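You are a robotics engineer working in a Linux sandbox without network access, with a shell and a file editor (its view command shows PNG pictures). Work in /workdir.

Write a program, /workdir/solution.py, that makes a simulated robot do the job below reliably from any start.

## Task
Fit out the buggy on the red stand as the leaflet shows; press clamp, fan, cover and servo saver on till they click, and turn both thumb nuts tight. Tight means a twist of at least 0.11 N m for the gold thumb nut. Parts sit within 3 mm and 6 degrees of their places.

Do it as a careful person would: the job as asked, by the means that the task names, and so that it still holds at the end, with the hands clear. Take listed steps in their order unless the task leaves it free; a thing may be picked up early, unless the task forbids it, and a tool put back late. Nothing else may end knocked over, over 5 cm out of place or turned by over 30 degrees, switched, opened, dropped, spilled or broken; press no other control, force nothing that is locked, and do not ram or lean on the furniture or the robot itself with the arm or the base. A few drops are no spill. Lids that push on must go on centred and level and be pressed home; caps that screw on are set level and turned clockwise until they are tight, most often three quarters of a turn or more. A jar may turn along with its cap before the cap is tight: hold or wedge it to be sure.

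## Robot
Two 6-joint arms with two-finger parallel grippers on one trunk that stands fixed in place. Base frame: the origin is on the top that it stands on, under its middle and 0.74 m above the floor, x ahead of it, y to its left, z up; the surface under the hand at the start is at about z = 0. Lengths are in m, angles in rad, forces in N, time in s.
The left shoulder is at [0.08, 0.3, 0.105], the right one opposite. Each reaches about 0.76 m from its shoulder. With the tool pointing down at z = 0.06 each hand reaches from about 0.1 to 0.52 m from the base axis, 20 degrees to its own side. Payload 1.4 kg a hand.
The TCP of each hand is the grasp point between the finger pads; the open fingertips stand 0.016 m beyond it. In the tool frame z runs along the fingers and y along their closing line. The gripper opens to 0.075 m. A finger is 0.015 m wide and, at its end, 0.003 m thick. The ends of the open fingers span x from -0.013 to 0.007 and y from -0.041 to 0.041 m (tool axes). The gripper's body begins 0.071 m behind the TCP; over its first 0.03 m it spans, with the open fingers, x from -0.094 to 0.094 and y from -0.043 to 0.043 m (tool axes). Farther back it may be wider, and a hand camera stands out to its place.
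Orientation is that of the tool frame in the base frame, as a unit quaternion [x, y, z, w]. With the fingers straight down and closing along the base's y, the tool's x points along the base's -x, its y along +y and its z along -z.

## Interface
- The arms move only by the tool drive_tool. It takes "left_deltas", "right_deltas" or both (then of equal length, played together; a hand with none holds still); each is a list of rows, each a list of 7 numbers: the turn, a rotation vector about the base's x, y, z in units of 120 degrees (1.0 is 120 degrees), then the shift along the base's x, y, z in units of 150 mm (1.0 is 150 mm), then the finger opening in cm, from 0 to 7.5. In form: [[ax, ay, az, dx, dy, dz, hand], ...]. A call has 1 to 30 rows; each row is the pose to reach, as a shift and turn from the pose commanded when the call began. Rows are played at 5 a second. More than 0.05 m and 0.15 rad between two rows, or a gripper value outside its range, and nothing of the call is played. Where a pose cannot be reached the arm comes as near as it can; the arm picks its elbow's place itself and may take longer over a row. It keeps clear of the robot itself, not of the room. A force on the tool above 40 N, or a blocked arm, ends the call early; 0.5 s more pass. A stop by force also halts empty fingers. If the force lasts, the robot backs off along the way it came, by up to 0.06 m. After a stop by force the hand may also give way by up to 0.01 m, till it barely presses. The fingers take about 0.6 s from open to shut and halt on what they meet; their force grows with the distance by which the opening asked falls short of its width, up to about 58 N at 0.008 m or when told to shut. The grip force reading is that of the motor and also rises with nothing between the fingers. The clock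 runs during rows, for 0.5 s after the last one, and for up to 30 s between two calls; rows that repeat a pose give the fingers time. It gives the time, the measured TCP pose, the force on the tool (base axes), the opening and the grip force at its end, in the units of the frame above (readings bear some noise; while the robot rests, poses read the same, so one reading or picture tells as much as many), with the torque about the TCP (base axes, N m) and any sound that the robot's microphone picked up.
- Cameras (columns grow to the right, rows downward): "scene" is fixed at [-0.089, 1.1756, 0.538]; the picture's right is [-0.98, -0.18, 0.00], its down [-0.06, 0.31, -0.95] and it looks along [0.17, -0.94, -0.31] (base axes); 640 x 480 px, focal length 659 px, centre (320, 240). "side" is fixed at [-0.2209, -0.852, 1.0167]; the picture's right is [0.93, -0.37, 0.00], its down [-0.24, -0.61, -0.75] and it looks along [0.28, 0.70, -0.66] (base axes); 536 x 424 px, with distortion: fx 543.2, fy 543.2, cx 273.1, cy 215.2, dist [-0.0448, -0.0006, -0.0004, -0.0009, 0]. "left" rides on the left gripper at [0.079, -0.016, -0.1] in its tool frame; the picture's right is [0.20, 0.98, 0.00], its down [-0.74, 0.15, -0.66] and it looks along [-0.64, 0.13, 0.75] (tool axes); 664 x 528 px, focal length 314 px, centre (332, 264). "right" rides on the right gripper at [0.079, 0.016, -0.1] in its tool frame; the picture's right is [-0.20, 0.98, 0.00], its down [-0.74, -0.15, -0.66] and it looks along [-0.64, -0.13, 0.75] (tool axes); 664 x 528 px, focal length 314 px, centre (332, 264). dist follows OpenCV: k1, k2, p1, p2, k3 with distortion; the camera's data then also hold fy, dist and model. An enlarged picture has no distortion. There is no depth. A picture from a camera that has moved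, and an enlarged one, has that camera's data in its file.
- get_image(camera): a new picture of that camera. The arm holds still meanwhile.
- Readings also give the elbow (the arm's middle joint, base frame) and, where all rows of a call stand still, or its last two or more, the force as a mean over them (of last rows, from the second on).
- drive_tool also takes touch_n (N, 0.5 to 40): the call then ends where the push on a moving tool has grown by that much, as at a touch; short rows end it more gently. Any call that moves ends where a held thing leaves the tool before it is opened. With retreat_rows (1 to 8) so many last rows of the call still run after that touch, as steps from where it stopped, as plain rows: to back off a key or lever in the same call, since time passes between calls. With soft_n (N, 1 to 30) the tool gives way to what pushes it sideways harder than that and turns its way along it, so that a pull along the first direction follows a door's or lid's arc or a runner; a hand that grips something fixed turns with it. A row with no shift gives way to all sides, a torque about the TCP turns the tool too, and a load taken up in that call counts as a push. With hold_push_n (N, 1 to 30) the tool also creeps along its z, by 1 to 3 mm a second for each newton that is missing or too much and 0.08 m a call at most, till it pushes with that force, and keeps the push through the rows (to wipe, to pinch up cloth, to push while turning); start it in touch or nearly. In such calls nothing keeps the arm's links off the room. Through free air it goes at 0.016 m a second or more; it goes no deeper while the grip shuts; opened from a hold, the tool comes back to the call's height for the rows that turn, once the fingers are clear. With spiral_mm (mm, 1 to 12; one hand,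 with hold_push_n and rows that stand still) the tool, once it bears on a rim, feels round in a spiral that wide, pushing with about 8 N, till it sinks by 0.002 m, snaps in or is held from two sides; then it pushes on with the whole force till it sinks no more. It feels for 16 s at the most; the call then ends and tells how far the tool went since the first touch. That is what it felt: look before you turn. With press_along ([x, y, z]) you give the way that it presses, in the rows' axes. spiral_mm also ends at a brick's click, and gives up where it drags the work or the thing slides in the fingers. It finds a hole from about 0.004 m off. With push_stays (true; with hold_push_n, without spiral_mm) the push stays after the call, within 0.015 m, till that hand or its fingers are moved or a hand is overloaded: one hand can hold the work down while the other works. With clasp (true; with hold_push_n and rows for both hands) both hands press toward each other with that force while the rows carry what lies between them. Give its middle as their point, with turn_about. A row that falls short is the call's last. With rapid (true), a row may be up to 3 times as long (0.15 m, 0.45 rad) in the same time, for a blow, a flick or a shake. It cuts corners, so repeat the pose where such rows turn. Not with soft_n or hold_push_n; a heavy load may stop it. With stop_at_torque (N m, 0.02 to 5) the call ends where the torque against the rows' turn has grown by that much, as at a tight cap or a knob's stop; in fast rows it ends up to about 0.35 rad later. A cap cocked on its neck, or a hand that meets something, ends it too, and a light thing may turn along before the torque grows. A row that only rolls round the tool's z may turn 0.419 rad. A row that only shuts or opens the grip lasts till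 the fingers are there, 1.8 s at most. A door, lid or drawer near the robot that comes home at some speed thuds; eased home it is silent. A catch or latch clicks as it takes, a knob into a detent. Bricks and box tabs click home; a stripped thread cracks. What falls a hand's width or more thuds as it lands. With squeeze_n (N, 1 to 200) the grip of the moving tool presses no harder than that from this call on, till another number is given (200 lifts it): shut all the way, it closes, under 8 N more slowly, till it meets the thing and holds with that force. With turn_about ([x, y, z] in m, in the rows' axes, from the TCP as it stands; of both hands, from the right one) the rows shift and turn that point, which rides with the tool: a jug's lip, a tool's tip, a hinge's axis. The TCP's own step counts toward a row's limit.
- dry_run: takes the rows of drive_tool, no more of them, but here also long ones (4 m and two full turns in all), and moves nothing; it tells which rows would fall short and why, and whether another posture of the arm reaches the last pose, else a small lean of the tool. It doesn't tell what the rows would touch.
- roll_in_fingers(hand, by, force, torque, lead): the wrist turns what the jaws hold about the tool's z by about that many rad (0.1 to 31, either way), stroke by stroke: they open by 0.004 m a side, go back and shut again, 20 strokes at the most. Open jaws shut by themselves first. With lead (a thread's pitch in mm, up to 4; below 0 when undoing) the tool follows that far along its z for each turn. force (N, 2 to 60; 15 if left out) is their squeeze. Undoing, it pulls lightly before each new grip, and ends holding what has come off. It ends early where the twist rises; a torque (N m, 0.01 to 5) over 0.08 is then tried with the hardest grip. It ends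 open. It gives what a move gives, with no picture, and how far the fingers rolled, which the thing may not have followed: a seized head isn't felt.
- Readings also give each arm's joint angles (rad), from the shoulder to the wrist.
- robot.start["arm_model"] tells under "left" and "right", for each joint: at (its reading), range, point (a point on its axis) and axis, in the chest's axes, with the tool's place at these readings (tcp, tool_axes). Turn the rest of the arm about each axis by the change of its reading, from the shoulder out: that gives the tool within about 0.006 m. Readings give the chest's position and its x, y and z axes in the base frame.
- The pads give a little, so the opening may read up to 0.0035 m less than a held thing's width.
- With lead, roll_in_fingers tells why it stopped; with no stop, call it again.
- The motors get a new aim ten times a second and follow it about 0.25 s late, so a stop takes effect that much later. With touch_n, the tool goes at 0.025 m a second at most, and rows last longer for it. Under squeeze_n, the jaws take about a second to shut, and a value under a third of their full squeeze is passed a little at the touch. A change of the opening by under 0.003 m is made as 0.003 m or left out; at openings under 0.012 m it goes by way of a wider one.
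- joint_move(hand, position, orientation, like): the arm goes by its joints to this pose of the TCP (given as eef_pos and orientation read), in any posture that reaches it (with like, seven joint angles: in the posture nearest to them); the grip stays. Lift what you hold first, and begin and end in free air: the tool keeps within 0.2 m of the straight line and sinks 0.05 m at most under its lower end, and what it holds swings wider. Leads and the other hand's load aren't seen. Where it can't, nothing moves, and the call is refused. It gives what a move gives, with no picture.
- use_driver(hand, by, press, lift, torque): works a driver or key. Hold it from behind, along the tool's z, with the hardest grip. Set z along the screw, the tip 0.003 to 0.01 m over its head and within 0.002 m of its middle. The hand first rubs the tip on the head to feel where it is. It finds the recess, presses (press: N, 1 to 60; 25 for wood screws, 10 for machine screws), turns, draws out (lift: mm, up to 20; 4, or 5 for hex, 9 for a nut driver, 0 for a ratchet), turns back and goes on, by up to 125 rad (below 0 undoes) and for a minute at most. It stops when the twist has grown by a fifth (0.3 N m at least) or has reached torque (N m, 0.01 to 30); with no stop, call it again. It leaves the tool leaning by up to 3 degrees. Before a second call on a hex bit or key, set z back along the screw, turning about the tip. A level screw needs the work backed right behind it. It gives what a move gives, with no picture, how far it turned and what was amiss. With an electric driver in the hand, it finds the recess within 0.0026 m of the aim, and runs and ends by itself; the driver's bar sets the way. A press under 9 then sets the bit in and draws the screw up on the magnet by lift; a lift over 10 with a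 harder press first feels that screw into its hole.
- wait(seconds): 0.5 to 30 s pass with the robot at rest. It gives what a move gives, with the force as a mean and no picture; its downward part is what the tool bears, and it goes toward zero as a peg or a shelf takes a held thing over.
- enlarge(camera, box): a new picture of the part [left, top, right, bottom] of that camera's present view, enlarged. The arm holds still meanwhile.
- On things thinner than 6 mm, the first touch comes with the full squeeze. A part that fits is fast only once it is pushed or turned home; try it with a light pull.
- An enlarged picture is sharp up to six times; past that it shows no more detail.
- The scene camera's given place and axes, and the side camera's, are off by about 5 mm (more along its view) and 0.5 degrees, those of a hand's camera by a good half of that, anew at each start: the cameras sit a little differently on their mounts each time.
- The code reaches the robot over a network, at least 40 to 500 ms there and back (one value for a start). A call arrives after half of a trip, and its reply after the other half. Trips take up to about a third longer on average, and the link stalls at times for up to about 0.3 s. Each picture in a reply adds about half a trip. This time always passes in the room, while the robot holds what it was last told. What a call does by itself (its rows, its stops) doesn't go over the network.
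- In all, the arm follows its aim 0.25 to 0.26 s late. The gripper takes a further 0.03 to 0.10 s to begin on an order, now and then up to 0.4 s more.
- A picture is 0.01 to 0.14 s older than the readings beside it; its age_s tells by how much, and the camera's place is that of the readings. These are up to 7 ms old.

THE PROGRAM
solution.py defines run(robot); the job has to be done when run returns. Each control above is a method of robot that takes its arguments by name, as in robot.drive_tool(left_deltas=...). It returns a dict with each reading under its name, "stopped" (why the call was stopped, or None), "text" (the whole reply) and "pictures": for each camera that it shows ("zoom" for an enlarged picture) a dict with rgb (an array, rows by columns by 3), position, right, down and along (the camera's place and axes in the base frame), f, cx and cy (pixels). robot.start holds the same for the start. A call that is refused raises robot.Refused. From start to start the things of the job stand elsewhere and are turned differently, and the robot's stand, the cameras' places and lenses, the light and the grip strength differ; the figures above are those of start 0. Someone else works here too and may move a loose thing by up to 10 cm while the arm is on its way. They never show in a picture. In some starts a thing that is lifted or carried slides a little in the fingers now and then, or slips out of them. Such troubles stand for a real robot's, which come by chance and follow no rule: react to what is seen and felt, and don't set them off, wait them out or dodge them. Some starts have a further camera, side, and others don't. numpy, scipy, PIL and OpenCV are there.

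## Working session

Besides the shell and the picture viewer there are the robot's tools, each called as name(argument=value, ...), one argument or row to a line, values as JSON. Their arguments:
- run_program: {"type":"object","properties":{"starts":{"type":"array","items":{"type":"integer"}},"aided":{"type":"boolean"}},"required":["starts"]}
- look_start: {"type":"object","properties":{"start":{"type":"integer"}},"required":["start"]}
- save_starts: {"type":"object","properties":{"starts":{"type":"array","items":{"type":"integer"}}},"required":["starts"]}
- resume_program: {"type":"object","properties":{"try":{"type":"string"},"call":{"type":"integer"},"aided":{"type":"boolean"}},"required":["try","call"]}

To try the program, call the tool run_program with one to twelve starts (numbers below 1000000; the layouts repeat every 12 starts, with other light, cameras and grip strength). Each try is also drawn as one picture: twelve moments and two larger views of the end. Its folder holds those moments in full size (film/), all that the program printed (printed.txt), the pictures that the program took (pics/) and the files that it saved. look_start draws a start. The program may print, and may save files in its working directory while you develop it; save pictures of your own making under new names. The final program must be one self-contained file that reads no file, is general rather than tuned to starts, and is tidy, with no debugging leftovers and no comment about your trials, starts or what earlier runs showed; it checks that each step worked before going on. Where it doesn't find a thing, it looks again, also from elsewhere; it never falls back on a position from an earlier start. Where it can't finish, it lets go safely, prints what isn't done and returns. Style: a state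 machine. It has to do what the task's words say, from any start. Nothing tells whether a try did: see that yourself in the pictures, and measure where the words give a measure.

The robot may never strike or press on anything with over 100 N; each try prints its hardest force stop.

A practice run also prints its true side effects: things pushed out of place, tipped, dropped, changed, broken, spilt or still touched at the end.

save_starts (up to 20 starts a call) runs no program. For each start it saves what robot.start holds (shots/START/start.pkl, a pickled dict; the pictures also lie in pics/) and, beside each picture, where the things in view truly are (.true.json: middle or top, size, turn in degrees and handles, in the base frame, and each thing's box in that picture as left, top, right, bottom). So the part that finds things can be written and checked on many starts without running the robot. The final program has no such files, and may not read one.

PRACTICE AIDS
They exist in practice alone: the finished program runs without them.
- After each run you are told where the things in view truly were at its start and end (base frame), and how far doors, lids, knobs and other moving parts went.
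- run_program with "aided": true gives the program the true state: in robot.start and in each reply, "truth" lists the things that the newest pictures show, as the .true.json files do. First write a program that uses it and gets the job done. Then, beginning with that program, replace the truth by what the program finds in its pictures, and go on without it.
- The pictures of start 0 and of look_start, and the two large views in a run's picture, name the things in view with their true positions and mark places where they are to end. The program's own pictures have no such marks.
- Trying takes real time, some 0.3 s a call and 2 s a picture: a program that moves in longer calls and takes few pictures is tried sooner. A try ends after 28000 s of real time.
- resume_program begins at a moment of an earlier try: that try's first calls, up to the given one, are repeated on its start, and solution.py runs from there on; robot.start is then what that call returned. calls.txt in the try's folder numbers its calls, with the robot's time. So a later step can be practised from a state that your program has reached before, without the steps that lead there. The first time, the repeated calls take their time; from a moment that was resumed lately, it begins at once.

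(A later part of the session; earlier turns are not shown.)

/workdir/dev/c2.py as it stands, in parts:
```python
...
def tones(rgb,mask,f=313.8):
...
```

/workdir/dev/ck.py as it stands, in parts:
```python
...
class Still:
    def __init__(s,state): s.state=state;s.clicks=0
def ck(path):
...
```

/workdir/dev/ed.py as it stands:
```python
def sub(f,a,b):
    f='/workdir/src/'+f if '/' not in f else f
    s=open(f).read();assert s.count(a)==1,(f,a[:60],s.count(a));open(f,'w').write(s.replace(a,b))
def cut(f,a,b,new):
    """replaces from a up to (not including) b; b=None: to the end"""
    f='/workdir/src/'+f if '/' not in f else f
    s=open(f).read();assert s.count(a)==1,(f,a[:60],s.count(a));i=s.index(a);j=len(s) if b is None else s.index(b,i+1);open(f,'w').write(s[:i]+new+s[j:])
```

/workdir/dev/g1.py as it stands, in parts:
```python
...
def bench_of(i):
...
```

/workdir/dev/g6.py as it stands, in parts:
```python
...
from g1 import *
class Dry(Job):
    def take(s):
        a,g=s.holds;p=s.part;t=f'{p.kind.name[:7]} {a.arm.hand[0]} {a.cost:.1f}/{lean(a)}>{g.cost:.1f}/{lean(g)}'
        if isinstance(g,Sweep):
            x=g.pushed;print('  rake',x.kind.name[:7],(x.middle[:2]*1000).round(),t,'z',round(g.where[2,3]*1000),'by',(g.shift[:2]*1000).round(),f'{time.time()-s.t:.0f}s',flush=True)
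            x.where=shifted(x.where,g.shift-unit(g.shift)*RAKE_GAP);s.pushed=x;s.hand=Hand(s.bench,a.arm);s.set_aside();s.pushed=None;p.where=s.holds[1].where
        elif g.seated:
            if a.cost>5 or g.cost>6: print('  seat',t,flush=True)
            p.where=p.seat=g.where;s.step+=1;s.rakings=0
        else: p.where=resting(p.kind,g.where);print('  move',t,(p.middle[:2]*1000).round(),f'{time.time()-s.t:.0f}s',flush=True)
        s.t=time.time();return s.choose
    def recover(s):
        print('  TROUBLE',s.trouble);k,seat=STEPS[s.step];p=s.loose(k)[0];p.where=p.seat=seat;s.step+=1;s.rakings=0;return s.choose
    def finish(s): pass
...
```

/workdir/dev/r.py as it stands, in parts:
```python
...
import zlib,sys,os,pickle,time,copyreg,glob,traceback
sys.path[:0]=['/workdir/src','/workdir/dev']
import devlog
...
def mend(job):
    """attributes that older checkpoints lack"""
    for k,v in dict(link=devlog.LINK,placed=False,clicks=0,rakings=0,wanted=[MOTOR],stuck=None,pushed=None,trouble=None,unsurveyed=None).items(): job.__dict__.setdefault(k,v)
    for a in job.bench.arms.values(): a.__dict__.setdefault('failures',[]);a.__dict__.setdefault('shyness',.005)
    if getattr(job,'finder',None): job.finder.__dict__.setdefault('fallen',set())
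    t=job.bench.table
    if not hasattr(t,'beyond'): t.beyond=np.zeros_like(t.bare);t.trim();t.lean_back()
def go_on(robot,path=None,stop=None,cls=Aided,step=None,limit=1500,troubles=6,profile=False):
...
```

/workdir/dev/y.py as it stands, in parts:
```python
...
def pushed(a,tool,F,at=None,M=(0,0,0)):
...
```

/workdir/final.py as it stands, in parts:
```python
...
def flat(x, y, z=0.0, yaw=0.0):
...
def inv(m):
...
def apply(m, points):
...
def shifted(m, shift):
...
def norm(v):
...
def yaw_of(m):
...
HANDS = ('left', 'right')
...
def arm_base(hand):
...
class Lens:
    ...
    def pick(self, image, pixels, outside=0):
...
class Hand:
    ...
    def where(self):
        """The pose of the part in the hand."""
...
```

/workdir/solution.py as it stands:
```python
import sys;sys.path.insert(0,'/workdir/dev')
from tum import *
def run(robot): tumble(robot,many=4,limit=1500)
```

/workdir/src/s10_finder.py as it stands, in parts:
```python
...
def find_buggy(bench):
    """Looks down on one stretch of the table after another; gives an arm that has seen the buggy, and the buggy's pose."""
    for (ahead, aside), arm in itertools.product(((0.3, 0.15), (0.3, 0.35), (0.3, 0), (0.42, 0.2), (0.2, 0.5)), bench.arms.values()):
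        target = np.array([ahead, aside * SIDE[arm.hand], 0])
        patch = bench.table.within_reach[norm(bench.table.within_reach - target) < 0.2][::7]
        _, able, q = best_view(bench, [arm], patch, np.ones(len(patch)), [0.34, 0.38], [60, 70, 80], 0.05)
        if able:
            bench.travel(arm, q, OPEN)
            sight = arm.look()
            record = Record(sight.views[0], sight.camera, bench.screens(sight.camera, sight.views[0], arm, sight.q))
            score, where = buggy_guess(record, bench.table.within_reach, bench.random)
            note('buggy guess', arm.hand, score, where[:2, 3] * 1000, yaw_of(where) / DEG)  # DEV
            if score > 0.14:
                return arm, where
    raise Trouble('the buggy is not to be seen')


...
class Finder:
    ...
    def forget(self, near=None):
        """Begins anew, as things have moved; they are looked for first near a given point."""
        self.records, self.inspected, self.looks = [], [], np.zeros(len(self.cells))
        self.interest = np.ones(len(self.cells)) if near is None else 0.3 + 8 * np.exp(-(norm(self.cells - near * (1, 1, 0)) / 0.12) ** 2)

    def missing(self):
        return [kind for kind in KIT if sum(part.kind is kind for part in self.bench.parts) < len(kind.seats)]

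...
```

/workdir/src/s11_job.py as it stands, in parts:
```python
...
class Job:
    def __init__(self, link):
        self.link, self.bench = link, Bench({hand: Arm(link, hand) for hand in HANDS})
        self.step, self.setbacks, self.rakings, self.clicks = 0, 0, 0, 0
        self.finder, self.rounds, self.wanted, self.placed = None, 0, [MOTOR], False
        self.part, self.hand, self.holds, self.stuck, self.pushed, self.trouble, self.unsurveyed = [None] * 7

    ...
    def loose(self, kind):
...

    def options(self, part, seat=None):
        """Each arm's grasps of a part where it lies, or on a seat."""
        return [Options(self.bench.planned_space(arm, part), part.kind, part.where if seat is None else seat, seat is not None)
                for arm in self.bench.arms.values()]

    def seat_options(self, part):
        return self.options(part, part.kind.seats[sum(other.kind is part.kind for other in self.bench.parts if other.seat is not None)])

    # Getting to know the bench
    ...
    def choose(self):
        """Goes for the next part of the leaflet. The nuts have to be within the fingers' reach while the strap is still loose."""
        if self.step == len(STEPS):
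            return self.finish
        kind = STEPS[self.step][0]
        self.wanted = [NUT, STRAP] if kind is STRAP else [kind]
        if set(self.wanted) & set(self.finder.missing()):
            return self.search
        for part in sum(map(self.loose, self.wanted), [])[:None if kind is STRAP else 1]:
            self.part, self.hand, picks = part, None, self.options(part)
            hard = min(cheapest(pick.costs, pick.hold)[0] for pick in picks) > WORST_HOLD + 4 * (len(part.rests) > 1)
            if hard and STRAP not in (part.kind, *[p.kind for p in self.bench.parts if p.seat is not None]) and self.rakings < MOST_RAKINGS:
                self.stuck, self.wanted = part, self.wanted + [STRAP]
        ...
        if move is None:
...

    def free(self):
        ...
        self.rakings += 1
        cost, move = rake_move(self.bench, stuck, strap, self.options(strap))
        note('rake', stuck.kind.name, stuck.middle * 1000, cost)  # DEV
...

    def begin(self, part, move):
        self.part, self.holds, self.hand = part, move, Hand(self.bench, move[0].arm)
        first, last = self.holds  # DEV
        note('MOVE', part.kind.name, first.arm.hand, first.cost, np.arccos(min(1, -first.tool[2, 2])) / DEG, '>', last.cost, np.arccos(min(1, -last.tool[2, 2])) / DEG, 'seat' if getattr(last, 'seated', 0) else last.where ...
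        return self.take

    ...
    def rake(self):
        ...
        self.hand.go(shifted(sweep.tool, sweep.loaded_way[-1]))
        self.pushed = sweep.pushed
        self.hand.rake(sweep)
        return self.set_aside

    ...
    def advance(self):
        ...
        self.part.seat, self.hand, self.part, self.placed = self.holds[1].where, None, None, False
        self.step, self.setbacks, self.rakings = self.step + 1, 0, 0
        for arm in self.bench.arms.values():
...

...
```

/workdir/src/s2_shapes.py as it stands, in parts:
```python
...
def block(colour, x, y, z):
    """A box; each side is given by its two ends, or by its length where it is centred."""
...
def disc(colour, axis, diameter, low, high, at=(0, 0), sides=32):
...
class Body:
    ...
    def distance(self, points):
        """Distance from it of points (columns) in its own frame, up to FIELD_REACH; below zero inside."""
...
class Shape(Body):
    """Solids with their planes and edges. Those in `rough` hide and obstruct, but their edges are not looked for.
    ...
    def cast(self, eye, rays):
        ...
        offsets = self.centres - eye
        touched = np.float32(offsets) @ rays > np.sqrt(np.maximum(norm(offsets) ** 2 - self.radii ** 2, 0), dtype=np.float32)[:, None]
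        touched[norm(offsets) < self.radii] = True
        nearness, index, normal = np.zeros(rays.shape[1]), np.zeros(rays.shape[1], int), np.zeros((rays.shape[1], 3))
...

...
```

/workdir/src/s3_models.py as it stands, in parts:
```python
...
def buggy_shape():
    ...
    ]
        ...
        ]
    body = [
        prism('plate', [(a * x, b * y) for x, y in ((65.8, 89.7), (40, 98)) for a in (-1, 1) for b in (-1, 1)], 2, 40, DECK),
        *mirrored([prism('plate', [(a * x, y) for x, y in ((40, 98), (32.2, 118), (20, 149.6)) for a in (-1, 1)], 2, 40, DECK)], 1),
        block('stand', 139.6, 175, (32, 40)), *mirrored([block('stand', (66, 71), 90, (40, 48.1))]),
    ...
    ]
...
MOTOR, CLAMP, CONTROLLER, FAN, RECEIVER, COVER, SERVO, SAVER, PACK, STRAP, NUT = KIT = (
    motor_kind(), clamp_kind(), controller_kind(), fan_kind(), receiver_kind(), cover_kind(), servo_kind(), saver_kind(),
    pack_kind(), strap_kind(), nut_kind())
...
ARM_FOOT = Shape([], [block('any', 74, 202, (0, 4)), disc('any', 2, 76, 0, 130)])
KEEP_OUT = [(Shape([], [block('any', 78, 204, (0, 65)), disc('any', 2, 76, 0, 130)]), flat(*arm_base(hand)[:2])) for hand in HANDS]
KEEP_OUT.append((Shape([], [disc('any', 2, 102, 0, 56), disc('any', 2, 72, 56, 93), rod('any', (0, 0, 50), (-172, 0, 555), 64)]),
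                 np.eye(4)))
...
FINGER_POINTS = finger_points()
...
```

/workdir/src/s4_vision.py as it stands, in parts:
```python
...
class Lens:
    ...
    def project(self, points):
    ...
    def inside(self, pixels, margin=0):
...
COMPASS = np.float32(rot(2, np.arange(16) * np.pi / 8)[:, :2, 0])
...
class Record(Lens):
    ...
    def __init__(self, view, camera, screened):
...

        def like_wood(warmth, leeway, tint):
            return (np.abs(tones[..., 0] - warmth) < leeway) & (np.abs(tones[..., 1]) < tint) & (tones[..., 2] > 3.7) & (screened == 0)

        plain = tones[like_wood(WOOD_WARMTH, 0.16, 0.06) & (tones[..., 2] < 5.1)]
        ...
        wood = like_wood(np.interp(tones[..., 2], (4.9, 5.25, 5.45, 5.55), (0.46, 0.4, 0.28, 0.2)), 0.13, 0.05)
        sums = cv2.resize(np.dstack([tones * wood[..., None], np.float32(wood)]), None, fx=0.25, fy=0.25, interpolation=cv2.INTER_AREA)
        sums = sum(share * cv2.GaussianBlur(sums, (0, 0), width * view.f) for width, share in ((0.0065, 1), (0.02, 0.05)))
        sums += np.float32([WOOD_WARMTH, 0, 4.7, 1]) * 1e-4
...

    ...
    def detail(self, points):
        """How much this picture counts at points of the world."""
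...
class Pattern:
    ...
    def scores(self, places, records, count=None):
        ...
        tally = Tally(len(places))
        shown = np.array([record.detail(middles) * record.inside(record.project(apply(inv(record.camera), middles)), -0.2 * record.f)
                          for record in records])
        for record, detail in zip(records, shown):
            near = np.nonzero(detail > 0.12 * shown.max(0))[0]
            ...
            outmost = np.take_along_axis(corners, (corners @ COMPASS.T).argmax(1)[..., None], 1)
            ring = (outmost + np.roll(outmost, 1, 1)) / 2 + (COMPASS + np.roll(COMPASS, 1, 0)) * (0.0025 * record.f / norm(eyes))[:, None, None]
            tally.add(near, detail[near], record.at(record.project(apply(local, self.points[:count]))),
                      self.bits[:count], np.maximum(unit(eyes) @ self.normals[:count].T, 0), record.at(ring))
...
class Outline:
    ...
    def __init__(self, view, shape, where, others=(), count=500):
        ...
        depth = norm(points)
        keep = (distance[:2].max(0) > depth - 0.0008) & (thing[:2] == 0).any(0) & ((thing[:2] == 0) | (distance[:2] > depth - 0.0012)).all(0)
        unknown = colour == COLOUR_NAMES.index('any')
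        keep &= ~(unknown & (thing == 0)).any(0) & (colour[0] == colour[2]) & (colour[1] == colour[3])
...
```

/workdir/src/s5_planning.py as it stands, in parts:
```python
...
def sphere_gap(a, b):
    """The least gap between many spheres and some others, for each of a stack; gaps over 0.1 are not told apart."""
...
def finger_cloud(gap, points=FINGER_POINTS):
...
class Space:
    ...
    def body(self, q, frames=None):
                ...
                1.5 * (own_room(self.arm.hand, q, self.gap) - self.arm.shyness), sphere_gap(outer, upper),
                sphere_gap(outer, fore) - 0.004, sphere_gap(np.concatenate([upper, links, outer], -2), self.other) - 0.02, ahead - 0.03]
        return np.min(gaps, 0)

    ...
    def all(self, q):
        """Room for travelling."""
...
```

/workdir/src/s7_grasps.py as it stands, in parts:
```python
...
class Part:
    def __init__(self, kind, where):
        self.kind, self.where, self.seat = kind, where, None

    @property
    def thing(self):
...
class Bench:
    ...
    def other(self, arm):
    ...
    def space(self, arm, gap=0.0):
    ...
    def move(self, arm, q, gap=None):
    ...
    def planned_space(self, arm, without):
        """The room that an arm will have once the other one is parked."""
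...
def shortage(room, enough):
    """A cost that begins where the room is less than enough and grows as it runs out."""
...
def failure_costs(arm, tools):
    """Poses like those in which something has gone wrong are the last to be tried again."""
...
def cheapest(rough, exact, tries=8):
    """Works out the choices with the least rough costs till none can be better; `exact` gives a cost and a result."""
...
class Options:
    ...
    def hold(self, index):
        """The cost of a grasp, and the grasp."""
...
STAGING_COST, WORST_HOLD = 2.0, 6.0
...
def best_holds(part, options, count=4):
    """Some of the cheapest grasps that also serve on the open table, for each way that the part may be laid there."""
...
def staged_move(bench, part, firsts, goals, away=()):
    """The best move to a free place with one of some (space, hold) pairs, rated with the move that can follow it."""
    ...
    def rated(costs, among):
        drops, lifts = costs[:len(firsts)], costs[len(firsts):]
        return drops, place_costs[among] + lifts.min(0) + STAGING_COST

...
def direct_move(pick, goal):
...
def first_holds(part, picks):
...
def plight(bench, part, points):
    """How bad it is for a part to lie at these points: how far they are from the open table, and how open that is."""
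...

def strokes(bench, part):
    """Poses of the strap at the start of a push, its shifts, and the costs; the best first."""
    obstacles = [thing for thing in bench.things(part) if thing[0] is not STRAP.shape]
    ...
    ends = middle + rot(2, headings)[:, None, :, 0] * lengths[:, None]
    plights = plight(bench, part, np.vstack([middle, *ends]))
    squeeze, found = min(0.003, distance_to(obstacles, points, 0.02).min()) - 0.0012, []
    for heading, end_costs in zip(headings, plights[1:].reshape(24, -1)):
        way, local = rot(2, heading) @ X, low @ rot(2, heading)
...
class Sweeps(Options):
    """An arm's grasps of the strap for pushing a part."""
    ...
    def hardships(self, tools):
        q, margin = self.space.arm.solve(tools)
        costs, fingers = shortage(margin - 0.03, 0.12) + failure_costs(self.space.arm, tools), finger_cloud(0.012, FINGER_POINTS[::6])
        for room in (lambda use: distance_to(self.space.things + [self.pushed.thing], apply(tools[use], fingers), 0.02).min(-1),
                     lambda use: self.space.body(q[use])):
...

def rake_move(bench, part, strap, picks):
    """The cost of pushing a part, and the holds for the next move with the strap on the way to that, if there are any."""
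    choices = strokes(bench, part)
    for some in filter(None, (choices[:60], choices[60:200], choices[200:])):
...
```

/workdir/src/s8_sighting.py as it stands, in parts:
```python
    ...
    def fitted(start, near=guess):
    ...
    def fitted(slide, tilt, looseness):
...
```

```bash
cd /workdir; cp -r src /tmp/src_g6; python - <<'EOF'
import sys; sys.path.insert(0,'/workdir/dev')
from ed import *
sub('s2_shapes.py',"""        touched = np.float32(offsets) @ rays > np.sqrt(np.maximum(norm(offsets) ** 2 - self.radii ** 2, 0), dtype=np.float32)[:, None]
""","""        tangents = np.sqrt(np.maximum(norm(offsets) ** 2 - self.radii ** 2, 0), dtype=np.float32)
        touched = np.float32(offsets) @ rays > tangents[:, None]
""")
sub('s3_models.py',"""    body = [
""","""    nose = [(a * x, y) for x, y in ((40, 98), (32.2, 118), (20, 149.6)) for a in (-1, 1)]
    body = [
""")
sub('s3_models.py',"""[(a * x, y) for x, y in ((40, 98), (32.2, 118), (20, 149.6)) for a in (-1, 1)], 2, 40""","""nose, 2, 40""")
sub('s3_models.py',"""KEEP_OUT = [(Shape([], [block('any', 78, 204, (0, 65)), disc('any', 2, 76, 0, 130)]), flat(*arm_base(hand)[:2])) for hand in HANDS]""",
"""KEEP_OUT = [(Shape([], [block('any', 78, 204, (0, 65)), disc('any', 2, 76, 0, 130)]), flat(*arm_base(hand)[:2]))
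            for hand in HANDS]""")
sub('s4_vision.py',"""            return (np.abs(tones[..., 0] - warmth) < leeway) & (np.abs(tones[..., 1]) < tint) & (tones[..., 2] > 3.7) & (screened == 0)
""","""            lit = (tones[..., 2] > 3.7) & (screened == 0)
            return lit & (np.abs(tones[..., 0] - warmth) < leeway) & (np.abs(tones[..., 1]) < tint)
""")
sub('s4_vision.py',"""        sums = cv2.resize(np.dstack([tones * wood[..., None], np.float32(wood)]), None, fx=0.25, fy=0.25, interpolation=cv2.INTER_AREA)
""","""        sums = np.dstack([tones * wood[..., None], np.float32(wood)])
        sums = cv2.resize(sums, None, fx=0.25, fy=0.25, interpolation=cv2.INTER_AREA)
""")
sub('s4_vision.py',"""        shown = np.array([record.detail(middles) * record.inside(record.project(apply(inv(record.camera), middles)), -0.2 * record.f)
                          for record in records])
""","""        shown = np.array([record.inside(record.project(apply(inv(record.camera), middles)), -0.2 * record.f)
                          * record.detail(middles) for record in records])
""")
sub('s4_vision.py',"""            ring = (outmost + np.roll(outmost, 1, 1)) / 2 + (COMPASS + np.roll(COMPASS, 1, 0)) * (0.0025 * record.f / norm(eyes))[:, None, None]
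""","""            border = (COMPASS + np.roll(COMPASS, 1, 0)) * (0.0025 * record.f / norm(eyes))[:, None, None]
            ring = (outmost + np.roll(outmost, 1, 1)) / 2 + border
""")
sub('s4_vision.py',"""keep = (distance[:2].max(0) > depth - 0.0008) & (thing[:2] == 0).any(0) & ((thing[:2] == 0) | (distance[:2] > depth - 0.0012)).all(0)
""","""own = thing[:2] == 0
        keep = (distance[:2].max(0) > depth - 0.0008) & own.any(0) & (own | (distance[:2] > depth - 0.0012)).all(0)
""")
sub('s5_planning.py',"""                sphere_gap(outer, fore) - 0.004, sphere_gap(np.concatenate([upper, links, outer], -2), self.other) - 0.02, ahead - 0.03]""",
"""                sphere_gap(outer, fore) - 0.004, sphere_gap(np.concatenate([upper, links, outer], -2), self.other) - 0.02,
                ahead - 0.03]""")
sub('s7_grasps.py',"""        costs, fingers = shortage(margin - 0.03, 0.12) + failure_costs(self.space.arm, tools), finger_cloud(0.012, FINGER_POINTS[::6])
""","""        costs = shortage(margin - 0.03, 0.12) + failure_costs(self.space.arm, tools)
        fingers = finger_cloud(0.012, FINGER_POINTS[::6])
""")
sub('s10_finder.py',"""    for (ahead, aside), arm in itertools.product(((0.3, 0.15), (0.3, 0.35), (0.3, 0), (0.42, 0.2), (0.2, 0.5)), bench.arms.values()):
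""","""    stretches = (0.3, 0.15), (0.3, 0.35), (0.3, 0), (0.42, 0.2), (0.2, 0.5)
    for (ahead, aside), arm in itertools.product(stretches, bench.arms.values()):
""")
sub('s10_finder.py',"""        self.interest = np.ones(len(self.cells)) if near is None else 0.3 + 8 * np.exp(-(norm(self.cells - near * (1, 1, 0)) / 0.12) ** 2)
""","""        self.interest = np.ones(len(self.cells))
        if near is not None:
            self.interest = 0.3 + 8 * np.exp(-(norm(self.cells - near * (1, 1, 0)) / 0.12) ** 2)
""")
sub('s11_job.py',"""        return self.options(part, part.kind.seats[sum(other.kind is part.kind for other in self.bench.parts if other.seat is not None)])
""","""        return self.options(part, part.kind.seats[self.fitted(part.kind)])
""")
sub('s11_job.py',"""    def options(self, part, seat=None):""","""    def fitted(self, kind):
        return sum(part.kind is kind and part.seat is not None for part in self.bench.parts)

    def options(self, part, seat=None):""")
sub('s11_job.py',"""STRAP not in (part.kind, *[p.kind for p in self.bench.parts if p.seat is not None]) and""","""part.kind is not STRAP and not self.fitted(STRAP) and""")
EOF
grep -n "own\b" src/s4_vision.py | head; python dev/build.py | tail -2; cat /tmp/g6.txt; cat dev/dry.py
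```

```text
137:        shown = np.random.default_rng(0).choice(len(points), min(300, np.count_nonzero(chances)), False, chances / chances.sum())
138:        self.points, self.normals, self.bits = np.float32(points[shown]), np.float32(normals[shown]), 1 << colours[shown]
147:        shown = np.array([record.inside(record.project(apply(inv(record.camera), middles)), -0.2 * record.f)
149:        for record, detail in zip(records, shown):
150:            near = np.nonzero(detail > 0.12 * shown.max(0))[0]
204:        self.shown, self.right = np.zeros((2, 2, count))
208:        self.shown[:, which] += detail * [(weights * (colours > 0)).sum(1), (ring > 0).mean(1)]
213:        return (self.right / (self.shown + [[0.08], [0.03]])).prod(0)
244:        own = thing[:2] == 0
245:        keep = (distance[:2].max(0) > depth - 0.0008) & own.any(0) & (own | (distance[:2] > depth - 0.0012)).all(0)
undefined set()
3077 lines; longer than 130: []
"""runs solution.py against a start's saved readings till its first call, to catch slips of the pen"""
import sys,os,pickle
i=sys.argv[1];os.makedirs(f'/tmp/dry_start{i}',exist_ok=True);os.chdir(f'/tmp/dry_start{i}')
class R:
    Refused=KeyError;start=pickle.load(open(f'/workdir/shots/{int(i)%12}/start.pkl','rb'))
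    def __getattr__(s,n): print('first call:',n);sys.stdout.flush();os._exit(0)
g={};exec(open('/workdir/solution.py').read(),g);g['run'](R());print(open('out.txt').read() if os.path.exists('out.txt') else '')
```

```bash
cd /workdir; for i in $(seq 50); do pgrep -f g6.py >/dev/null || break; sleep 10; done; cat /tmp/g6.txt
```

```text
layout 0
  move motor r 0.7/6>0.5/6 [153 -214] 5s
  move clamp r 2.0/36>2.8/35 [150 -9] 4s
  move cover l 0.0/0>0.0/0 [-150 15] 5s
  move thumb n l 0.0/0>0.0/0 [150 15] 21s
  move strap r 0.0/0>0.0/0 [-25 -235] 6s
  rake receive [5 146] strap l 1.4/24>8.9/24 z 3 by [-102 -27] 4s
  rake receive [-92 120] strap l 1.3/12>4.3/12 z 3 by [-31 0] 6s
  move servo s l 0.0/0>0.0/0 [-142 39] 2s
  move pack r 4.0/0>0.7/0 [-175 65] 7s
  move strap l 0.0/0>0.0/0 [-200 65] 8s
  rake thumb n [-16 -128] strap r 0.8/12>3.7/12 z 3 by [-136 -36] 8s
layout 2
  move clamp r 0.9/0>0.0/0 [100 -235] 3s
  move clamp r 1.6/36>2.7/35 [150 -134] 4s
  move speed c l 1.2/0>0.6/0 [175 165] 4s
  move strap r 0.0/0>0.0/0 [-275 -185] 4s
  rake fan [26 144] strap l 0.7/24>10.7/24 z 3 by [27 15] 6s
  rake fan [48 157] strap l 1.4/24>10.0/24 z 3 by [-27 15] 9s
  rake fan [26 169] strap l 0.3/12>7.2/12 z 3 by [27 15] 3s
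  move servo l 0.0/6>0.3/6 [-250 -185] 7s
  rake cover [92 87] strap l 0.2/12>3.5/12 z 3 by [36 -36] 4s
  rake pack [-21 -167] strap r 0.2/12>6.1/12 z 3 by [-141 0] 4s
  move pack r 2.8/12>0.6/12 [175 -210] 7s
layout 4
  move motor r 0.4/12>0.2/12 [-145 -35] 3s
  move clamp r 0.2/6>0.0/6 [175 -185] 2s
  move clamp l 2.2/42>1.4/29 [-250 90] 5s
  move servo r 0.2/12>0.2/12 [-150 -35] 6s
  move receive l 0.2/0>0.2/0 [-250 -160] 6s
  move strap r 0.0/0>0.1/0 [-300 65] 3s
  rake speed c [-132 168] strap l 0.7/24>3.1/24 z 3 by [-38 -66] 2s
  move cover l 1.4/18>0.6/18 [150 15] 5s
  move strap l 0.0/0>0.2/0 [150 40] 5s
  rake pack [-51 -181] strap r 0.5/12>4.7/12 z 3 by [-76 0] 2s
  rake pack [-121 -181] strap r 0.5/12>5.8/12 z 3 by [-30 -8] 8s
  rake pack [-145 -187] strap r 0.5/12>5.5/12 z 3 by [31 0] 9s
  rake pack [-120 -187] strap r 1.5/12>4.7/12 z 3 by [-31 0] 9s
  rake pack [-145 -187] strap r 1.0/12>4.3/12 z 3 by [30 8] 6s
  rake pack [-121 -181] strap r 0.2/12>5.4/12 z 3 by [-30 -8] 5s
  rake pack [-145 -187] strap r 0.8/12>4.3/12 z 3 by [30 8] 6s
  move pack r 8.9/18>2.1/18 [150 15] 6s
  rake thumb n [-76 122] strap l 0.2/12>7.0/12 z 3 by [-49 13] 6s
layout 6
  move motor r 2.4/32>2.3/32 [-196 -7] 2s
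  rake clamp [124 -91] strap r 0.2/12>5.0/12 z 3 by [49 13] 6s
  move clamp l 2.0/12>0.4/12 [-225 15] 3s
  move clamp r 2.3/42>1.0/29 [-225 15] 6s
  move servo l 0.0/0>0.0/0 [150 40] 2s
  move pack r 1.4/6>0.7/6 [-100 -235] 5s
  rake thumb n [-48 106] strap l 0.7/0>4.7/0 z 3 by [181 0] 5s
  rake thumb n [9 -118] strap r 1.4/24>10.2/24 z 3 by [175 -47] 4s
  move thumb n r 0.2/12>0.2/12 [-50 -235] 4s
layout 8
  rake motor [117 -157] strap r 0.7/0>6.4/0 z 3 by [27 15] 5s
  move motor r 3.9/29>2.6/29 [-171 -57] 3s
  move clamp r 2.0/30>2.4/41 [-276 15] 5s
  rake fan [-201 138] strap l 0.7/24>8.0/24 z 8 by [36 -36] 3s
  move servo l 0.0/6>0.0/6 [150 40] 2s
  move pack r 1.0/6>0.0/6 [-225 -10] 3s
  move thumb n r 0.0/0>0.0/0 [-100 -235] 3s
layout 10
  move clamp r 4.2/42>1.1/25 [-230 -164] 2s
  move clamp r 2.1/30>2.1/41 [-224 -160] 4s
  move speed c l 4.5/24>1.3/24 [150 -60] 2s
  move strap r 0.0/0>0.0/0 [-225 -160] 3s
  move strap r 0.0/0>0.0/0 [-225 -160] 4s
  move strap r 0.0/0>0.0/0 [-225 -160] 4s
  move strap r 0.0/0>0.0/0 [-225 -160] 4s
  move strap r 0.0/0>0.0/0 [-225 -160] 3s
  move strap r 0.0/0>0.0/0 [-225 -160] 4s
  move strap r 0.0/0>0.0/0 [-225 -160] 3s
  move strap r 0.0/0>0.0/0 [-225 -160] 3s
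  move servo l 13.3/42>3.5/42 [100 215] 1s
  move servo s r 0.2/6>0.0/6 [-150 -2] 2s
  move pack r 1.0/0>0.6/0 [25 -235] 5s
layout 1
  move motor l 1.9/12>0.2/12 [151 -30] 5s
  move clamp r 1.6/36>1.5/35 [25 -235] 4s
  move fan l 4.6/24>1.2/24 [100 -235] 3s
  move servo s l 1.2/0>1.2/0 [30 -229] 1s
  rake pack [-146 -103] strap l 0.2/12>5.2/12 z 3 by [-8 -30] 11s
layout 3
  move motor l 0.2/12>0.2/12 [-204 -157] 3s
  move strap r 1.6/18>1.1/18 [-175 -160] 3s
  rake clamp [286 -191] strap r 0.2/12>10.4/12 z 3 by [26 -44] 1s
  move clamp r 1.4/30>0.9/25 [-74 -261] 2s
  move clamp l 2.1/42>1.0/29 [-250 40] 6s
  move receive l 0.1/0>0.0/0 [-125 -35] 8s
  move strap r 0.0/0>0.0/0 [-225 -160] 5s
  rake speed c [42 118] strap l 1.7/12>4.9/12 z 3 by [66 -38] 4s
  rake speed c [103 83] strap l 0.7/0>4.0/0 z 3 by [-0 -31] 3s
  move servo l 0.4/0>0.0/0 [-225 90] 3s
  rake pack [28 -179] strap r 0.0/0>8.2/0 z 3 by [-44 -26] 12s
  move pack r 1.9/30>1.2/30 [-200 65] 3s
layout 5
  move clamp l 0.4/0>0.0/0 [-150 -235] 3s
  move clamp l 1.6/36>1.5/35 [-176 -285] 6s
  rake cover [-129 133] strap l 0.2/12>4.8/12 z 3 by [0 51] 3s
  move servo l 0.0/0>0.0/0 [-175 -60] 1s
  rake pack [48 -122] strap r 1.0/24>4.9/24 z 3 by [-175 -47] 2s
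  move pack r 0.9/6>0.1/6 [-175 -160] 4s
  rake thumb n [-3 128] strap l 0.2/12>3.9/12 z 3 by [175 47] 4s
  seat thumb n l 5.1/24>3.2/24
layout 7
  move motor l 0.3/6>0.0/6 [-170 -308] 2s
  move clamp l 0.0/6>0.1/6 [175 115] 2s
  move clamp l 1.6/36>1.5/35 [175 116] 5s
  move strap r 0.0/0>0.0/0 [-175 -310] 8s
  rake receive [-103 27] strap l 1.4/24>5.4/24 z 3 by [-22 -22] 7s
  move cover l 0.8/24>0.7/24 [150 40] 2s
  rake servo s [64 -116] strap l 0.0/0>7.7/0 z 3 by [102 -27] 15s
  move thumb n l 4.4/30>1.3/30 [175 90] 5s
layout 9
  move clamp r 1.0/0>0.3/0 [175 -135] 4s
  move clamp r 2.1/42>1.1/29 [150 -185] 5s
  move cover l 2.4/12>1.1/12 [150 -10] 2s
  move strap r 0.0/0>0.0/0 [-175 -185] 4s
  rake servo s [-131 157] strap l 0.7/24>2.8/24 z 3 by [-38 -66] 3s
  move pack r 0.2/0>0.0/0 [-225 -160] 3s
layout 11
  move clamp r 0.4/12>0.2/12 [-150 -10] 2s
  move clamp l 1.1/30>2.2/41 [-149 40] 4s
  rake speed c [40 -122] strap r 0.8/12>9.5/12 z 3 by [-141 0] 11s
  rake speed c [-95 -122] strap r 0.2/12>4.4/12 z 3 by [-25 44] 3s
  move speed c r 0.1/0>0.0/0 [-150 -35] 4s
  move fan l 1.8/18>0.8/18 [150 190] 4s
  move cover l 1.7/30>1.6/30 [150 190] 3s
  move servo l 1.1/0>1.0/0 [-150 15] 2s
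  rake thumb n [114 -132] strap r 0.2/12>2.7/12 z 3 by [51 0] 4s
```

```bash
cd /workdir/dev; cat > h8.py <<'EOF'
from g6 import *
import s7_grasps,s11_job
b=bench_of(10)
j=Dry.__new__(Dry);j.bench=b;j.step=0;j.setbacks=j.rakings=0;j.pushed=None;j.t=time.time();j.finder=types.SimpleNamespace(missing=lambda:[])
st=j.choose
while not (j.rakings==1 and st==j.free and j.stuck.kind is SERVO): st=st()
pickle.dump(b,open('/tmp/b10.pkl','wb')) if 0 else 0
stuck,strap=j.stuck,j.loose(STRAP)[0];print(stuck.middle,strap.middle,yaw_of(strap.where)/DEG)
picks=j.options(strap);choices=strokes(b,stuck);print(len(choices))
for some in filter(None,(choices[:60],choices[60:200],choices[200:])):
    sweeps=[Sweeps(b.planned_space(p.space.arm,strap),stuck,some) for p in picks]
    for p,s in zip(picks,sweeps):
        print(p.space.arm.hand,'pick',p.costs.min(),'sweep',s.costs.min(),'sum',(p.costs+s.costs).min(),'direct',direct_move(p,s)[0],[(h.index,round(h.cost,1),p.costs[h.index].round(1),p.hold(h.index)[0]) for h in best_holds(strap,s)])
    c,m=staged_move(b,strap,first_holds(strap,picks),sweeps,[stuck.middle]);print('staged',c,m and (m[1].where[:2,3],yaw_of(m[1].where)/DEG))
EOF
python h8.py | sed 's/np.float64//g;s/np.int64//g'
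```

```text
  move clamp r 4.2/42>1.1/25 [-230. -164.] 2s
  move clamp r 2.1/30>2.1/41 [-224. -160.] 4s
  move speed c l 4.5/24>1.3/24 [150. -60.] 3s
  move strap r 0.0/0>0.0/0 [-225. -160.] 3s
[-0.124   0.189   0.0205] [-0.225  -0.16    0.0066] 119.99999999999999
210
left pick 0.05542205052791972 sweep inf sum inf direct inf []
right pick 0.0 sweep inf sum inf direct inf []
staged inf None
left pick 0.05542205052791972 sweep 9.423468118931655 sum 9.686277573036804 direct 11.886277573036804 [((44), (9.5), (1.7), (5.762627287660132)), ((10), (9.6), (0.2), (2.335459633797144)), ((12), (9.5), (inf), inf), ((46), (10.7), (inf), inf)]
right pick 0.0 sweep 18.079376672280695 sum 19.453715207469273 direct 19.493715207469272 [((21), (18.1), (1.4), (1.3743385351885768)), ((4), (21.1), (0.7), (0.7018385351885769)), ((19), (21.0), (2.3), (2.251636704174297)), ((17), (19.8), (4.0), (3.984277502626285))]
staged 11.773622603929685 (array([-0.225, -0.16 ]), (119.99999999999999))
left pick 0.05542205052791972 sweep inf sum inf direct inf []
right pick 0.0 sweep inf sum inf direct inf []
staged inf None
```

```bash
cd /workdir; python - <<'EOF'
import sys; sys.path.insert(0,'/workdir/dev')
from ed import *
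sub('s7_grasps.py',"""        self.kind, self.where, self.seat = kind, where, None
""","""        self.kind, self.where, self.seat, self.detours = kind, where, None, 0
""")
sub('s7_grasps.py',"place_costs[among] + lifts.min(0) + STAGING_COST","place_costs[among] + lifts.min(0) + STAGING_COST + part.detours")
sub('s7_grasps.py',"""def strokes(bench, part):
    \"\"\"Poses of the strap at the start of a push, its shifts, and the costs; the best first.\"\"\"""",
"""def strokes(bench, part, tried):
    \"\"\"Poses of the strap at the start of a push, its shifts, and the costs; the best first. None ends at a tried point.\"\"\"""")
sub('s7_grasps.py',"""    plights = plight(bench, part, np.vstack([middle, *ends]))
""","""    plights = plight(bench, part, np.vstack([middle, *ends]))
    plights[1:][norm(ends[..., None, :2] - np.reshape(tried, (-1, 3))[:, :2]).min(-1, initial=1).ravel() < 0.018] = np.inf
""")
sub('s7_grasps.py',"def rake_move(bench, part, strap, picks):","def rake_move(bench, part, tried, strap, picks):")
sub('s7_grasps.py',"choices = strokes(bench, part)","choices = strokes(bench, part, tried)")
sub('s11_job.py',"rake_move(self.bench, stuck, strap,","rake_move(self.bench, stuck, self.raked_from, strap,")
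sub('s11_job.py',"self.finder, self.rounds, self.wanted, self.placed = None, 0, [MOTOR], False","self.finder, self.rounds, self.wanted, self.raked_from, self.placed = None, 0, [MOTOR], [], False")
sub('s11_job.py',"""        self.pushed = sweep.pushed
        self.hand.rake(sweep)
""","""        self.pushed, start = sweep.pushed, sweep.pushed.middle
        self.hand.rake(sweep)
        self.raked_from.append(start)
""")
sub('s11_job.py',"self.step, self.setbacks, self.rakings = self.step + 1, 0, 0","self.step, self.setbacks, self.rakings, self.raked_from = self.step + 1, 0, 0, []")
sub('s11_job.py',"""        first, last = self.holds  # DEV
""","""        part.detours = 0 if isinstance(move[1], Sweep) or move[1].seated else part.detours + 1
        first, last = self.holds  # DEV
""")
sub('s11_job.py',"""            hard = min(cheapest(pick.costs, pick.hold)[0] for pick in picks) > WORST_HOLD + 4 * (len(part.rests) > 1)
""","""            bearable = WORST_HOLD + 4 * (len(part.rests) > 1) + 0.5 * len(self.raked_from)
            hard = min(cheapest(pick.costs, pick.hold)[0] for pick in picks) > bearable
""")
sub('/workdir/dev/g6.py',"x.where=shifted(x.where,g.shift","s.raked_from.append(x.middle);x.where=shifted(x.where,g.shift")
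sub('/workdir/dev/g6.py',"p.where=p.seat=g.where;s.step+=1;s.rakings=0","p.where=p.seat=g.where;s.step+=1;s.rakings=0;s.raked_from=[]")
sub('/workdir/dev/g6.py',"class Dry(Job):\n","class Dry(Job):\n    raked_from=[];link=types.SimpleNamespace(tell=lambda x:0,calls=0)\n")
sub('/workdir/dev/g6.py',"j.pushed=None;","j.pushed=None;j.raked_from=[];")
sub('/workdir/dev/r.py',"unsurveyed=None)","unsurveyed=None,raked_from=[])")
sub('/workdir/dev/r.py',"    t=job.bench.table\n","    for p in job.bench.parts: p.__dict__.setdefault('detours',0)\n    t=job.bench.table\n")
sub('/workdir/dev/ck.py',"s.clicks=0","s.clicks=s.calls=0")
EOF
dev/both.sh g6.py "[4]" "[10,2]"
```

```text
layout 4
  move motor r 0.4/12>0.2/12 [-145 -35] 5s
  move clamp r 0.2/6>0.0/6 [175 -185] 2s
  move clamp l 2.2/42>1.4/29 [-250 90] 4s
  move servo r 0.2/12>0.2/12 [-150 -35] 6s
  move receive l 0.2/0>0.2/0 [-250 -160] 5s
  move strap r 0.0/0>0.1/0 [-300 65] 3s
  rake speed c [-132 168] strap l 0.7/24>3.1/24 z 3 by [-38 -66] 1s
  move cover l 1.4/18>0.6/18 [150 15] 3s
  move strap l 0.0/0>0.2/0 [150 40] 4s
  rake pack [-51 -181] strap r 0.5/12>4.7/12 z 3 by [-76 0] 2s
  rake pack [-121 -181] strap r 0.5/12>5.8/12 z 3 by [-30 -8] 8s
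  move thumb n r 0.0/0>0.0/0 [-150 15] 11s
  rake thumb n [-76 122] strap l 0.2/0>6.8/0 z 3 by [-49 13] 5s
layout 10
  move clamp r 4.2/42>1.1/25 [-230 -164] 2s
  move clamp r 2.1/30>2.1/41 [-224 -160] 4s
  move speed c l 4.5/24>1.3/24 [150 -60] 4s
  move strap r 0.0/0>0.0/0 [-225 -160] 4s
  rake servo [-124 189] strap l 2.3/12>9.6/12 z 3 by [-38 -66] 4s
  move servo l 3.2/6>2.1/6 [-175 65] 2s
  move servo s r 0.2/6>0.0/6 [-150 -2] 2s
  move pack r 1.0/0>0.6/0 [-225 -160] 4s
layout 2
  move clamp r 0.9/0>0.0/0 [100 -235] 3s
  move clamp r 1.6/36>2.7/35 [150 -134] 4s
  move speed c l 1.2/0>0.6/0 [175 165] 3s
  move strap r 0.0/0>0.0/0 [-275 -185] 5s
  rake fan [26 144] strap l 0.7/24>10.7/24 z 3 by [27 15] 6s
  rake fan [48 157] strap l 1.4/24>10.0/24 z 3 by [-27 15] 6s
  rake fan [26 169] strap l 0.3/12>7.2/12 z 3 by [27 15] 3s
  seat fan l 6.0/0>0.2/0
  rake cover [92 87] strap l 0.2/12>3.8/12 z 3 by [36 -36] 3s
  move servo l 0.0/0>0.0/0 [150 40] 1s
  rake pack [-21 -167] strap r 0.8/12>7.1/12 z 3 by [-141 0] 4s
  move pack r 2.8/12>0.6/12 [175 -210] 7s
```

```bash
cd /workdir; python dev/build.py solution.py | tail -2; python dev/dry.py 3; cp solution.py bak/solution_043.py; cp -r src bak/src_043
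```

```text
undefined set()
3081 lines; longer than 130: []
first call: drive_tool
```

run_program(
  starts=[75,76,77,78,79,80,81,82,83,84,85,86],
)

```text
start 75: the program ran to its end; ended at 615 s after 286 calls; force stops 0; side effects: none; picture: runs/043_start75/film.png
truly, at the start (base frame, m): silver buggy motor middle [0.49, 0.076, 0.018], turned -179.0 degrees; orange speed controller middle [0.362, 0.163, 0.012], turned -133.0 degrees; purple receiver middle [0.412, 0.23, 0.008], turned -97.0 degrees; red banded servo middle [0.209, 0.221, 0.021], turned -179.0 degrees; long stick pack middle [0.348, -0.134, 0.012], turned 48.0 degrees; blue battery strap middle [0.199, -0.113, 0.007], turned 98.0 degrees; red finned motor clamp middle [0.606, -0.146, 0.013], turned 64.0 degrees; black cooling fan middle [0.482, 0.179, 0.006], turned -144.0 degrees; clear receiver cover middle [0.111, 0.157, 0.01], turned 55.0 degrees; white servo saver middle [0.146, 0.067, 0.006], turned 165.0 degrees; gold thumb nut middle [0.423, 0.015, 0.006], turned 0.0 degrees; gold thumb nut middle [0.463, -0.11, 0.006], turned -52.0 degrees; boxed shocks middle [0.342, -0.32, 0.011], turned -90.0 degrees; club address label middle [0.5, -0.358, 0.075], turned -90.0 degrees; front right buggy wheel middle [0.407, 0.175, 0.062], turned to -0.0 degrees (shut 0.0, open 360.0); boxed bearings middle [0.392, -0.398, 0.012], turned -90.0 degrees
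truly, at the end (base frame, m): silver buggy motor middle [0.354, -0.024, 0.063], turned 0.0 degrees; orange speed controller middle [0.362, 0.163, 0.012], turned -133.0 degrees; purple receiver middle [0.412, 0.23, 0.008], turned -97.0 degrees; red banded servo middle [0.209, 0.221, 0.021], turned -179.0 degrees; long stick pack middle [0.348, -0.134, 0.012], turned 48.0 degrees; blue battery strap middle [0.144, -0.064, 0.007], turned 50.0 degrees; red finned motor clamp middle [0.63, -0.231, 0.013], turned 15.0 degrees; black cooling fan middle [0.482, 0.179, 0.006], turned -144.0 degrees; clear receiver cover middle [0.111, 0.157, 0.01], turned 55.0 degrees; white servo saver middle [0.146, 0.067, 0.006], turned 165.0 degrees; gold thumb nut middle [0.423, 0.015, 0.006], turned 0.0 degrees; gold thumb nut middle [0.463, -0.11, 0.006], turned -52.0 degrees; brown spares carton left bottom flap middle [0.25, -0.535, 0.008], turned to 0.0 degrees (shut 90.0, open 0.0); brown spares carton front bottom flap middle [0.246, -0.565, 0.002], turned to 0.0 degrees (shut 90.0, open 0.0); boxed servo middle [0.242, -0.398, 0.013], turned -90.0 degrees; brown spares carton left wall middle [0.332, -0.535, 0.008], turned to 2.0 degrees (shut 90.0, open 0.0)
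truly, parts that move: front right buggy wheel turns from 0 (shut) to 360 (open) degrees: -0 at the start, -0 to -0 on the way, 0 at the end; front left buggy wheel turns from 0 (shut) to 360 (open) degrees: -0 at the start, -0 to -0 on the way, 0 at the end; rear right buggy wheel turns from 0 (shut) to 360 (open) degrees: -0 at the start, -0 to -0 on the way, 0 at the end; rear left buggy wheel turns from 0 (shut) to 360 (open) degrees: -0 at the start, -0 to -0 on the way, 0 at the end; brown spares carton left bottom flap turns from 90 (shut) to 0 (open) degrees: 0 at the start, 0 to 0 on the way, 0 at the end; brown spares carton front bottom flap turns from 90 (shut) to 0 (open) degrees: 0 at the start, 0 to 0 on the way, 0 at the end; brown spares carton left wall turns from 90 (shut) to 0 (open) degrees: 2 at the start, 2 to 2 on the way, 2 at the end
  393 s: the motor is fitted
  500 s: setback, as the strap is not where it was
  564 s: setback, as there is no way to take the clamp
  570 s: setback, as there is no way to take the clamp
  575 s: setback, as there is no way to take the clamp
  578 s: setback, as there is no way to take the clamp
  582 s: setback, as there is no way to take the clamp
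  587 s: setback, as there is no way to take the clamp
  593 s: setback, as there is no way to take the clamp
  599 s: setback, as there is no way to take the clamp
  603 s: setback, as there is no way to take the clamp
  607 s: setback, as there is no way to take the clamp
  607 s: giving up, as there is no way to take the clamp; not fitted: clamp, speed controller, fan, receiver, cover, servo, servo saver, pack, strap, thumb nut, thumb nut
  615 s: 1 of 12 parts are fitted

start 76: the program ran to its end; ended at 2029 s after 1102 calls; force stops 0; side effects: none; picture: runs/043_start76/film.png
truly, at the start (base frame, m): silver buggy motor middle [0.417, -0.024, 0.018], turned -165.0 degrees; orange speed controller middle [0.138, 0.213, 0.012], turned -74.0 degrees; purple receiver middle [0.193, 0.297, 0.008], turned 110.0 degrees; red banded servo middle [0.112, 0.112, 0.021], turned 19.0 degrees; long stick pack middle [0.219, -0.136, 0.012], turned -152.0 degrees; blue battery strap middle [0.308, -0.226, 0.007], turned 2.0 degrees; red finned motor clamp middle [0.377, -0.158, 0.013], turned -132.0 degrees; black cooling fan middle [0.424, 0.037, 0.006], turned 70.0 degrees; clear receiver cover middle [0.295, 0.213, 0.01], turned -12.0 degrees; white servo saver middle [0.342, 0.301, 0.006], turned 34.0 degrees; gold thumb nut middle [0.194, 0.167, 0.006], turned -55.0 degrees; gold thumb nut middle [0.11, -0.102, 0.006], turned 74.0 degrees; club address label middle [0.45, -0.358, 0.075], turned -90.0 degrees; label feeder middle [0.476, -0.358, 0.038], turned -90.0 degrees; front right buggy wheel middle [0.357, 0.175, 0.062], turned to -0.0 degrees (shut 0.0, open 360.0); boxed shocks middle [0.292, -0.32, 0.011], turned -90.0 degrees
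truly, at the end (base frame, m): silver buggy motor middle [0.289, -0.002, 0.066], turned -10.0 degrees; orange speed controller middle [0.296, 0.049, 0.057], turned 80.0 degrees; purple receiver middle [0.304, 0.096, 0.053], turned -100.0 degrees; red banded servo middle [0.312, 0.14, 0.065], turned -100.0 degrees; long stick pack middle [0.47, 0.082, 0.012], turned -83.0 degrees; blue battery strap middle [0.119, 0.058, 0.007], turned 110.0 degrees; red finned motor clamp middle [0.286, -0.001, 0.08], turned -99.0 degrees; black cooling fan middle [0.297, 0.049, 0.071], turned 170.0 degrees; clear receiver cover middle [0.304, 0.096, 0.055], turned -100.0 degrees; white servo saver middle [0.306, 0.15, 0.088], turned -100.0 degrees; gold thumb nut middle [0.194, 0.167, 0.006], turned -55.0 degrees; gold thumb nut middle [0.11, -0.102, 0.006], turned 74.0 degrees; brown spares carton left bottom flap middle [0.2, -0.535, 0.008], turned to 0.0 degrees (shut 90.0, open 0.0); brown spares carton left wall middle [0.282, -0.535, 0.008], turned to 2.0 degrees (shut 90.0, open 0.0); boxed servo middle [0.192, -0.398, 0.013], turned -90.0 degrees; boxed pinions middle [0.275, -0.398, 0.01], turned -90.0 degrees
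truly, parts that move: front right buggy wheel turns from 0 (shut) to 360 (open) degrees: -0 at the start, -0 to 35.5 on the way, 35.5 at the end; front left buggy wheel turns from 0 (shut) to 360 (open) degrees: -0 at the start, -0 to 0.6 on the way, 0.6 at the end; rear right buggy wheel turns from 0 (shut) to 360 (open) degrees: -0 at the start, -0.5 to 0.6 on the way, 0.5 at the end; rear left buggy wheel turns from 0 (shut) to 360 (open) degrees: -0 at the start, -139.1 to -0 on the way, -139.1 at the end; brown spares carton left bottom flap turns from 90 (shut) to 0 (open) degrees: 0 at the start, 0 to 0 on the way, 0 at the end; brown spares carton left wall turns from 90 (shut) to 0 (open) degrees: 2 at the start, 2 to 2 on the way, 2 at the end; brown spares carton front bottom flap turns from 90 (shut) to 0 (open) degrees: 0 at the start, 0 to 0 on the way, 0 at the end
  409 s: setback, as the motor has not gone home
  450 s: the motor is fitted
  559 s: the clamp is fitted
  731 s: the speed controller is fitted
  772 s: the fan is fitted
  820 s: the receiver is fitted
  894 s: the cover is fitted
  967 s: the servo is fitted
 1045 s: the servo saver is fitted
 1598 s: setback, as the right arm stopped: stopped in row 3 (right hand): the arm was blocked (hand on something outside); the commanded pose is now the measured one
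 1638 s: setback, as the buggy is not where it was
 1681 s: setback, as the buggy is not where it was
 1696 s: setback, as the right arm stopped: a pose was out of reach
 1759 s: setback, as the buggy is not where it was
 1809 s: setback, as the buggy is not where it was
 1830 s: setback, as the left arm stopped: stopped in row 1 (left hand): the arm was blocked; the commanded pose is now the measured one
 1848 s: setback, as the left arm stopped: stopped in row 4 (left hand): the arm was blocked; the commanded pose is now the measured one
 1886 s: setback, as the buggy is not where it was
 1932 s: setback, as the buggy is not where it was
 1986 s: setback, as the buggy is not where it was
 1986 s: giving up, as the buggy is not where it was; not fitted: pack, strap, thumb nut, thumb nut
 2028 s: 8 of 12 parts are fitted

start 77: the program ran to its end; ended at 1770 s after 888 calls; force stops 0; side effects: none; picture: runs/043_start77/film.png
truly, at the start (base frame, m): silver buggy motor middle [0.143, 0.093, 0.018], turned -133.0 degrees; orange speed controller middle [0.126, 0.421, 0.012], turned 117.0 degrees; purple receiver middle [0.438, 0.422, 0.008], turned 106.0 degrees; red banded servo middle [0.359, 0.453, 0.021], turned 141.0 degrees; long stick pack middle [0.368, 0.073, 0.012], turned -10.0 degrees; blue battery strap middle [0.327, -0.099, 0.007], turned 2.0 degrees; red finned motor clamp middle [0.405, -0.01, 0.013], turned 121.0 degrees; clear receiver cover middle [0.191, 0.328, 0.01], turned 161.0 degrees; white servo saver middle [0.375, 0.396, 0.006], turned 6.0 degrees; gold thumb nut middle [0.317, 0.323, 0.006], turned -103.0 degrees; gold thumb nut middle [0.419, 0.306, 0.006], turned 128.0 degrees; front right buggy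 wheel middle [0.407, 0.325, 0.062], turned to -0.0 degrees (shut 0.0, open 360.0); boxed bearings middle [0.392, -0.248, 0.012], turned -90.0 degrees; buggy chassis middle [0.32, 0.204, 0.076], turned -90.0 degrees; club address label middle [0.5, -0.208, 0.075], turned -90.0 degrees; boxed pinions middle [0.325, -0.248, 0.01], turned -90.0 degrees
truly, at the end (base frame, m): silver buggy motor middle [0.354, 0.127, 0.063], turned 0.0 degrees; orange speed controller middle [0.352, 0.178, 0.055], turned -90.0 degrees; purple receiver middle [0.352, 0.227, 0.051], turned -90.0 degrees; red banded servo middle [0.351, 0.271, 0.064], turned -90.0 degrees; long stick pack middle [0.284, 0.195, 0.055], turned -90.0 degrees; blue battery strap middle [0.284, 0.195, 0.074], turned -90.0 degrees; red finned motor clamp middle [0.349, 0.127, 0.077], turned -89.0 degrees; black cooling fan middle [0.352, 0.178, 0.069], turned 180.0 degrees; clear receiver cover middle [0.352, 0.226, 0.053], turned 90.0 degrees; white servo saver middle [0.341, 0.279, 0.086], turned -90.0 degrees; gold thumb nut middle [0.284, 0.275, 0.076], turned -117.0 degrees; gold thumb nut middle [0.283, 0.115, 0.076], turned 94.0 degrees; front left buggy wheel middle [0.233, 0.325, 0.062], turned to 0.0 degrees (shut 0.0, open 360.0); brown spares carton back bottom flap middle [0.246, -0.555, 0.011], turned to 0.0 degrees (shut 90.0, open 0.0); brown spares carton back wall middle [0.332, -0.555, 0.011], turned to 178.0 degrees (shut 90.0, open 0.0); brown spares carton front bottom flap middle [0.246, -0.415, 0.002], turned to 0.0 degrees (shut 90.0, open 0.0)
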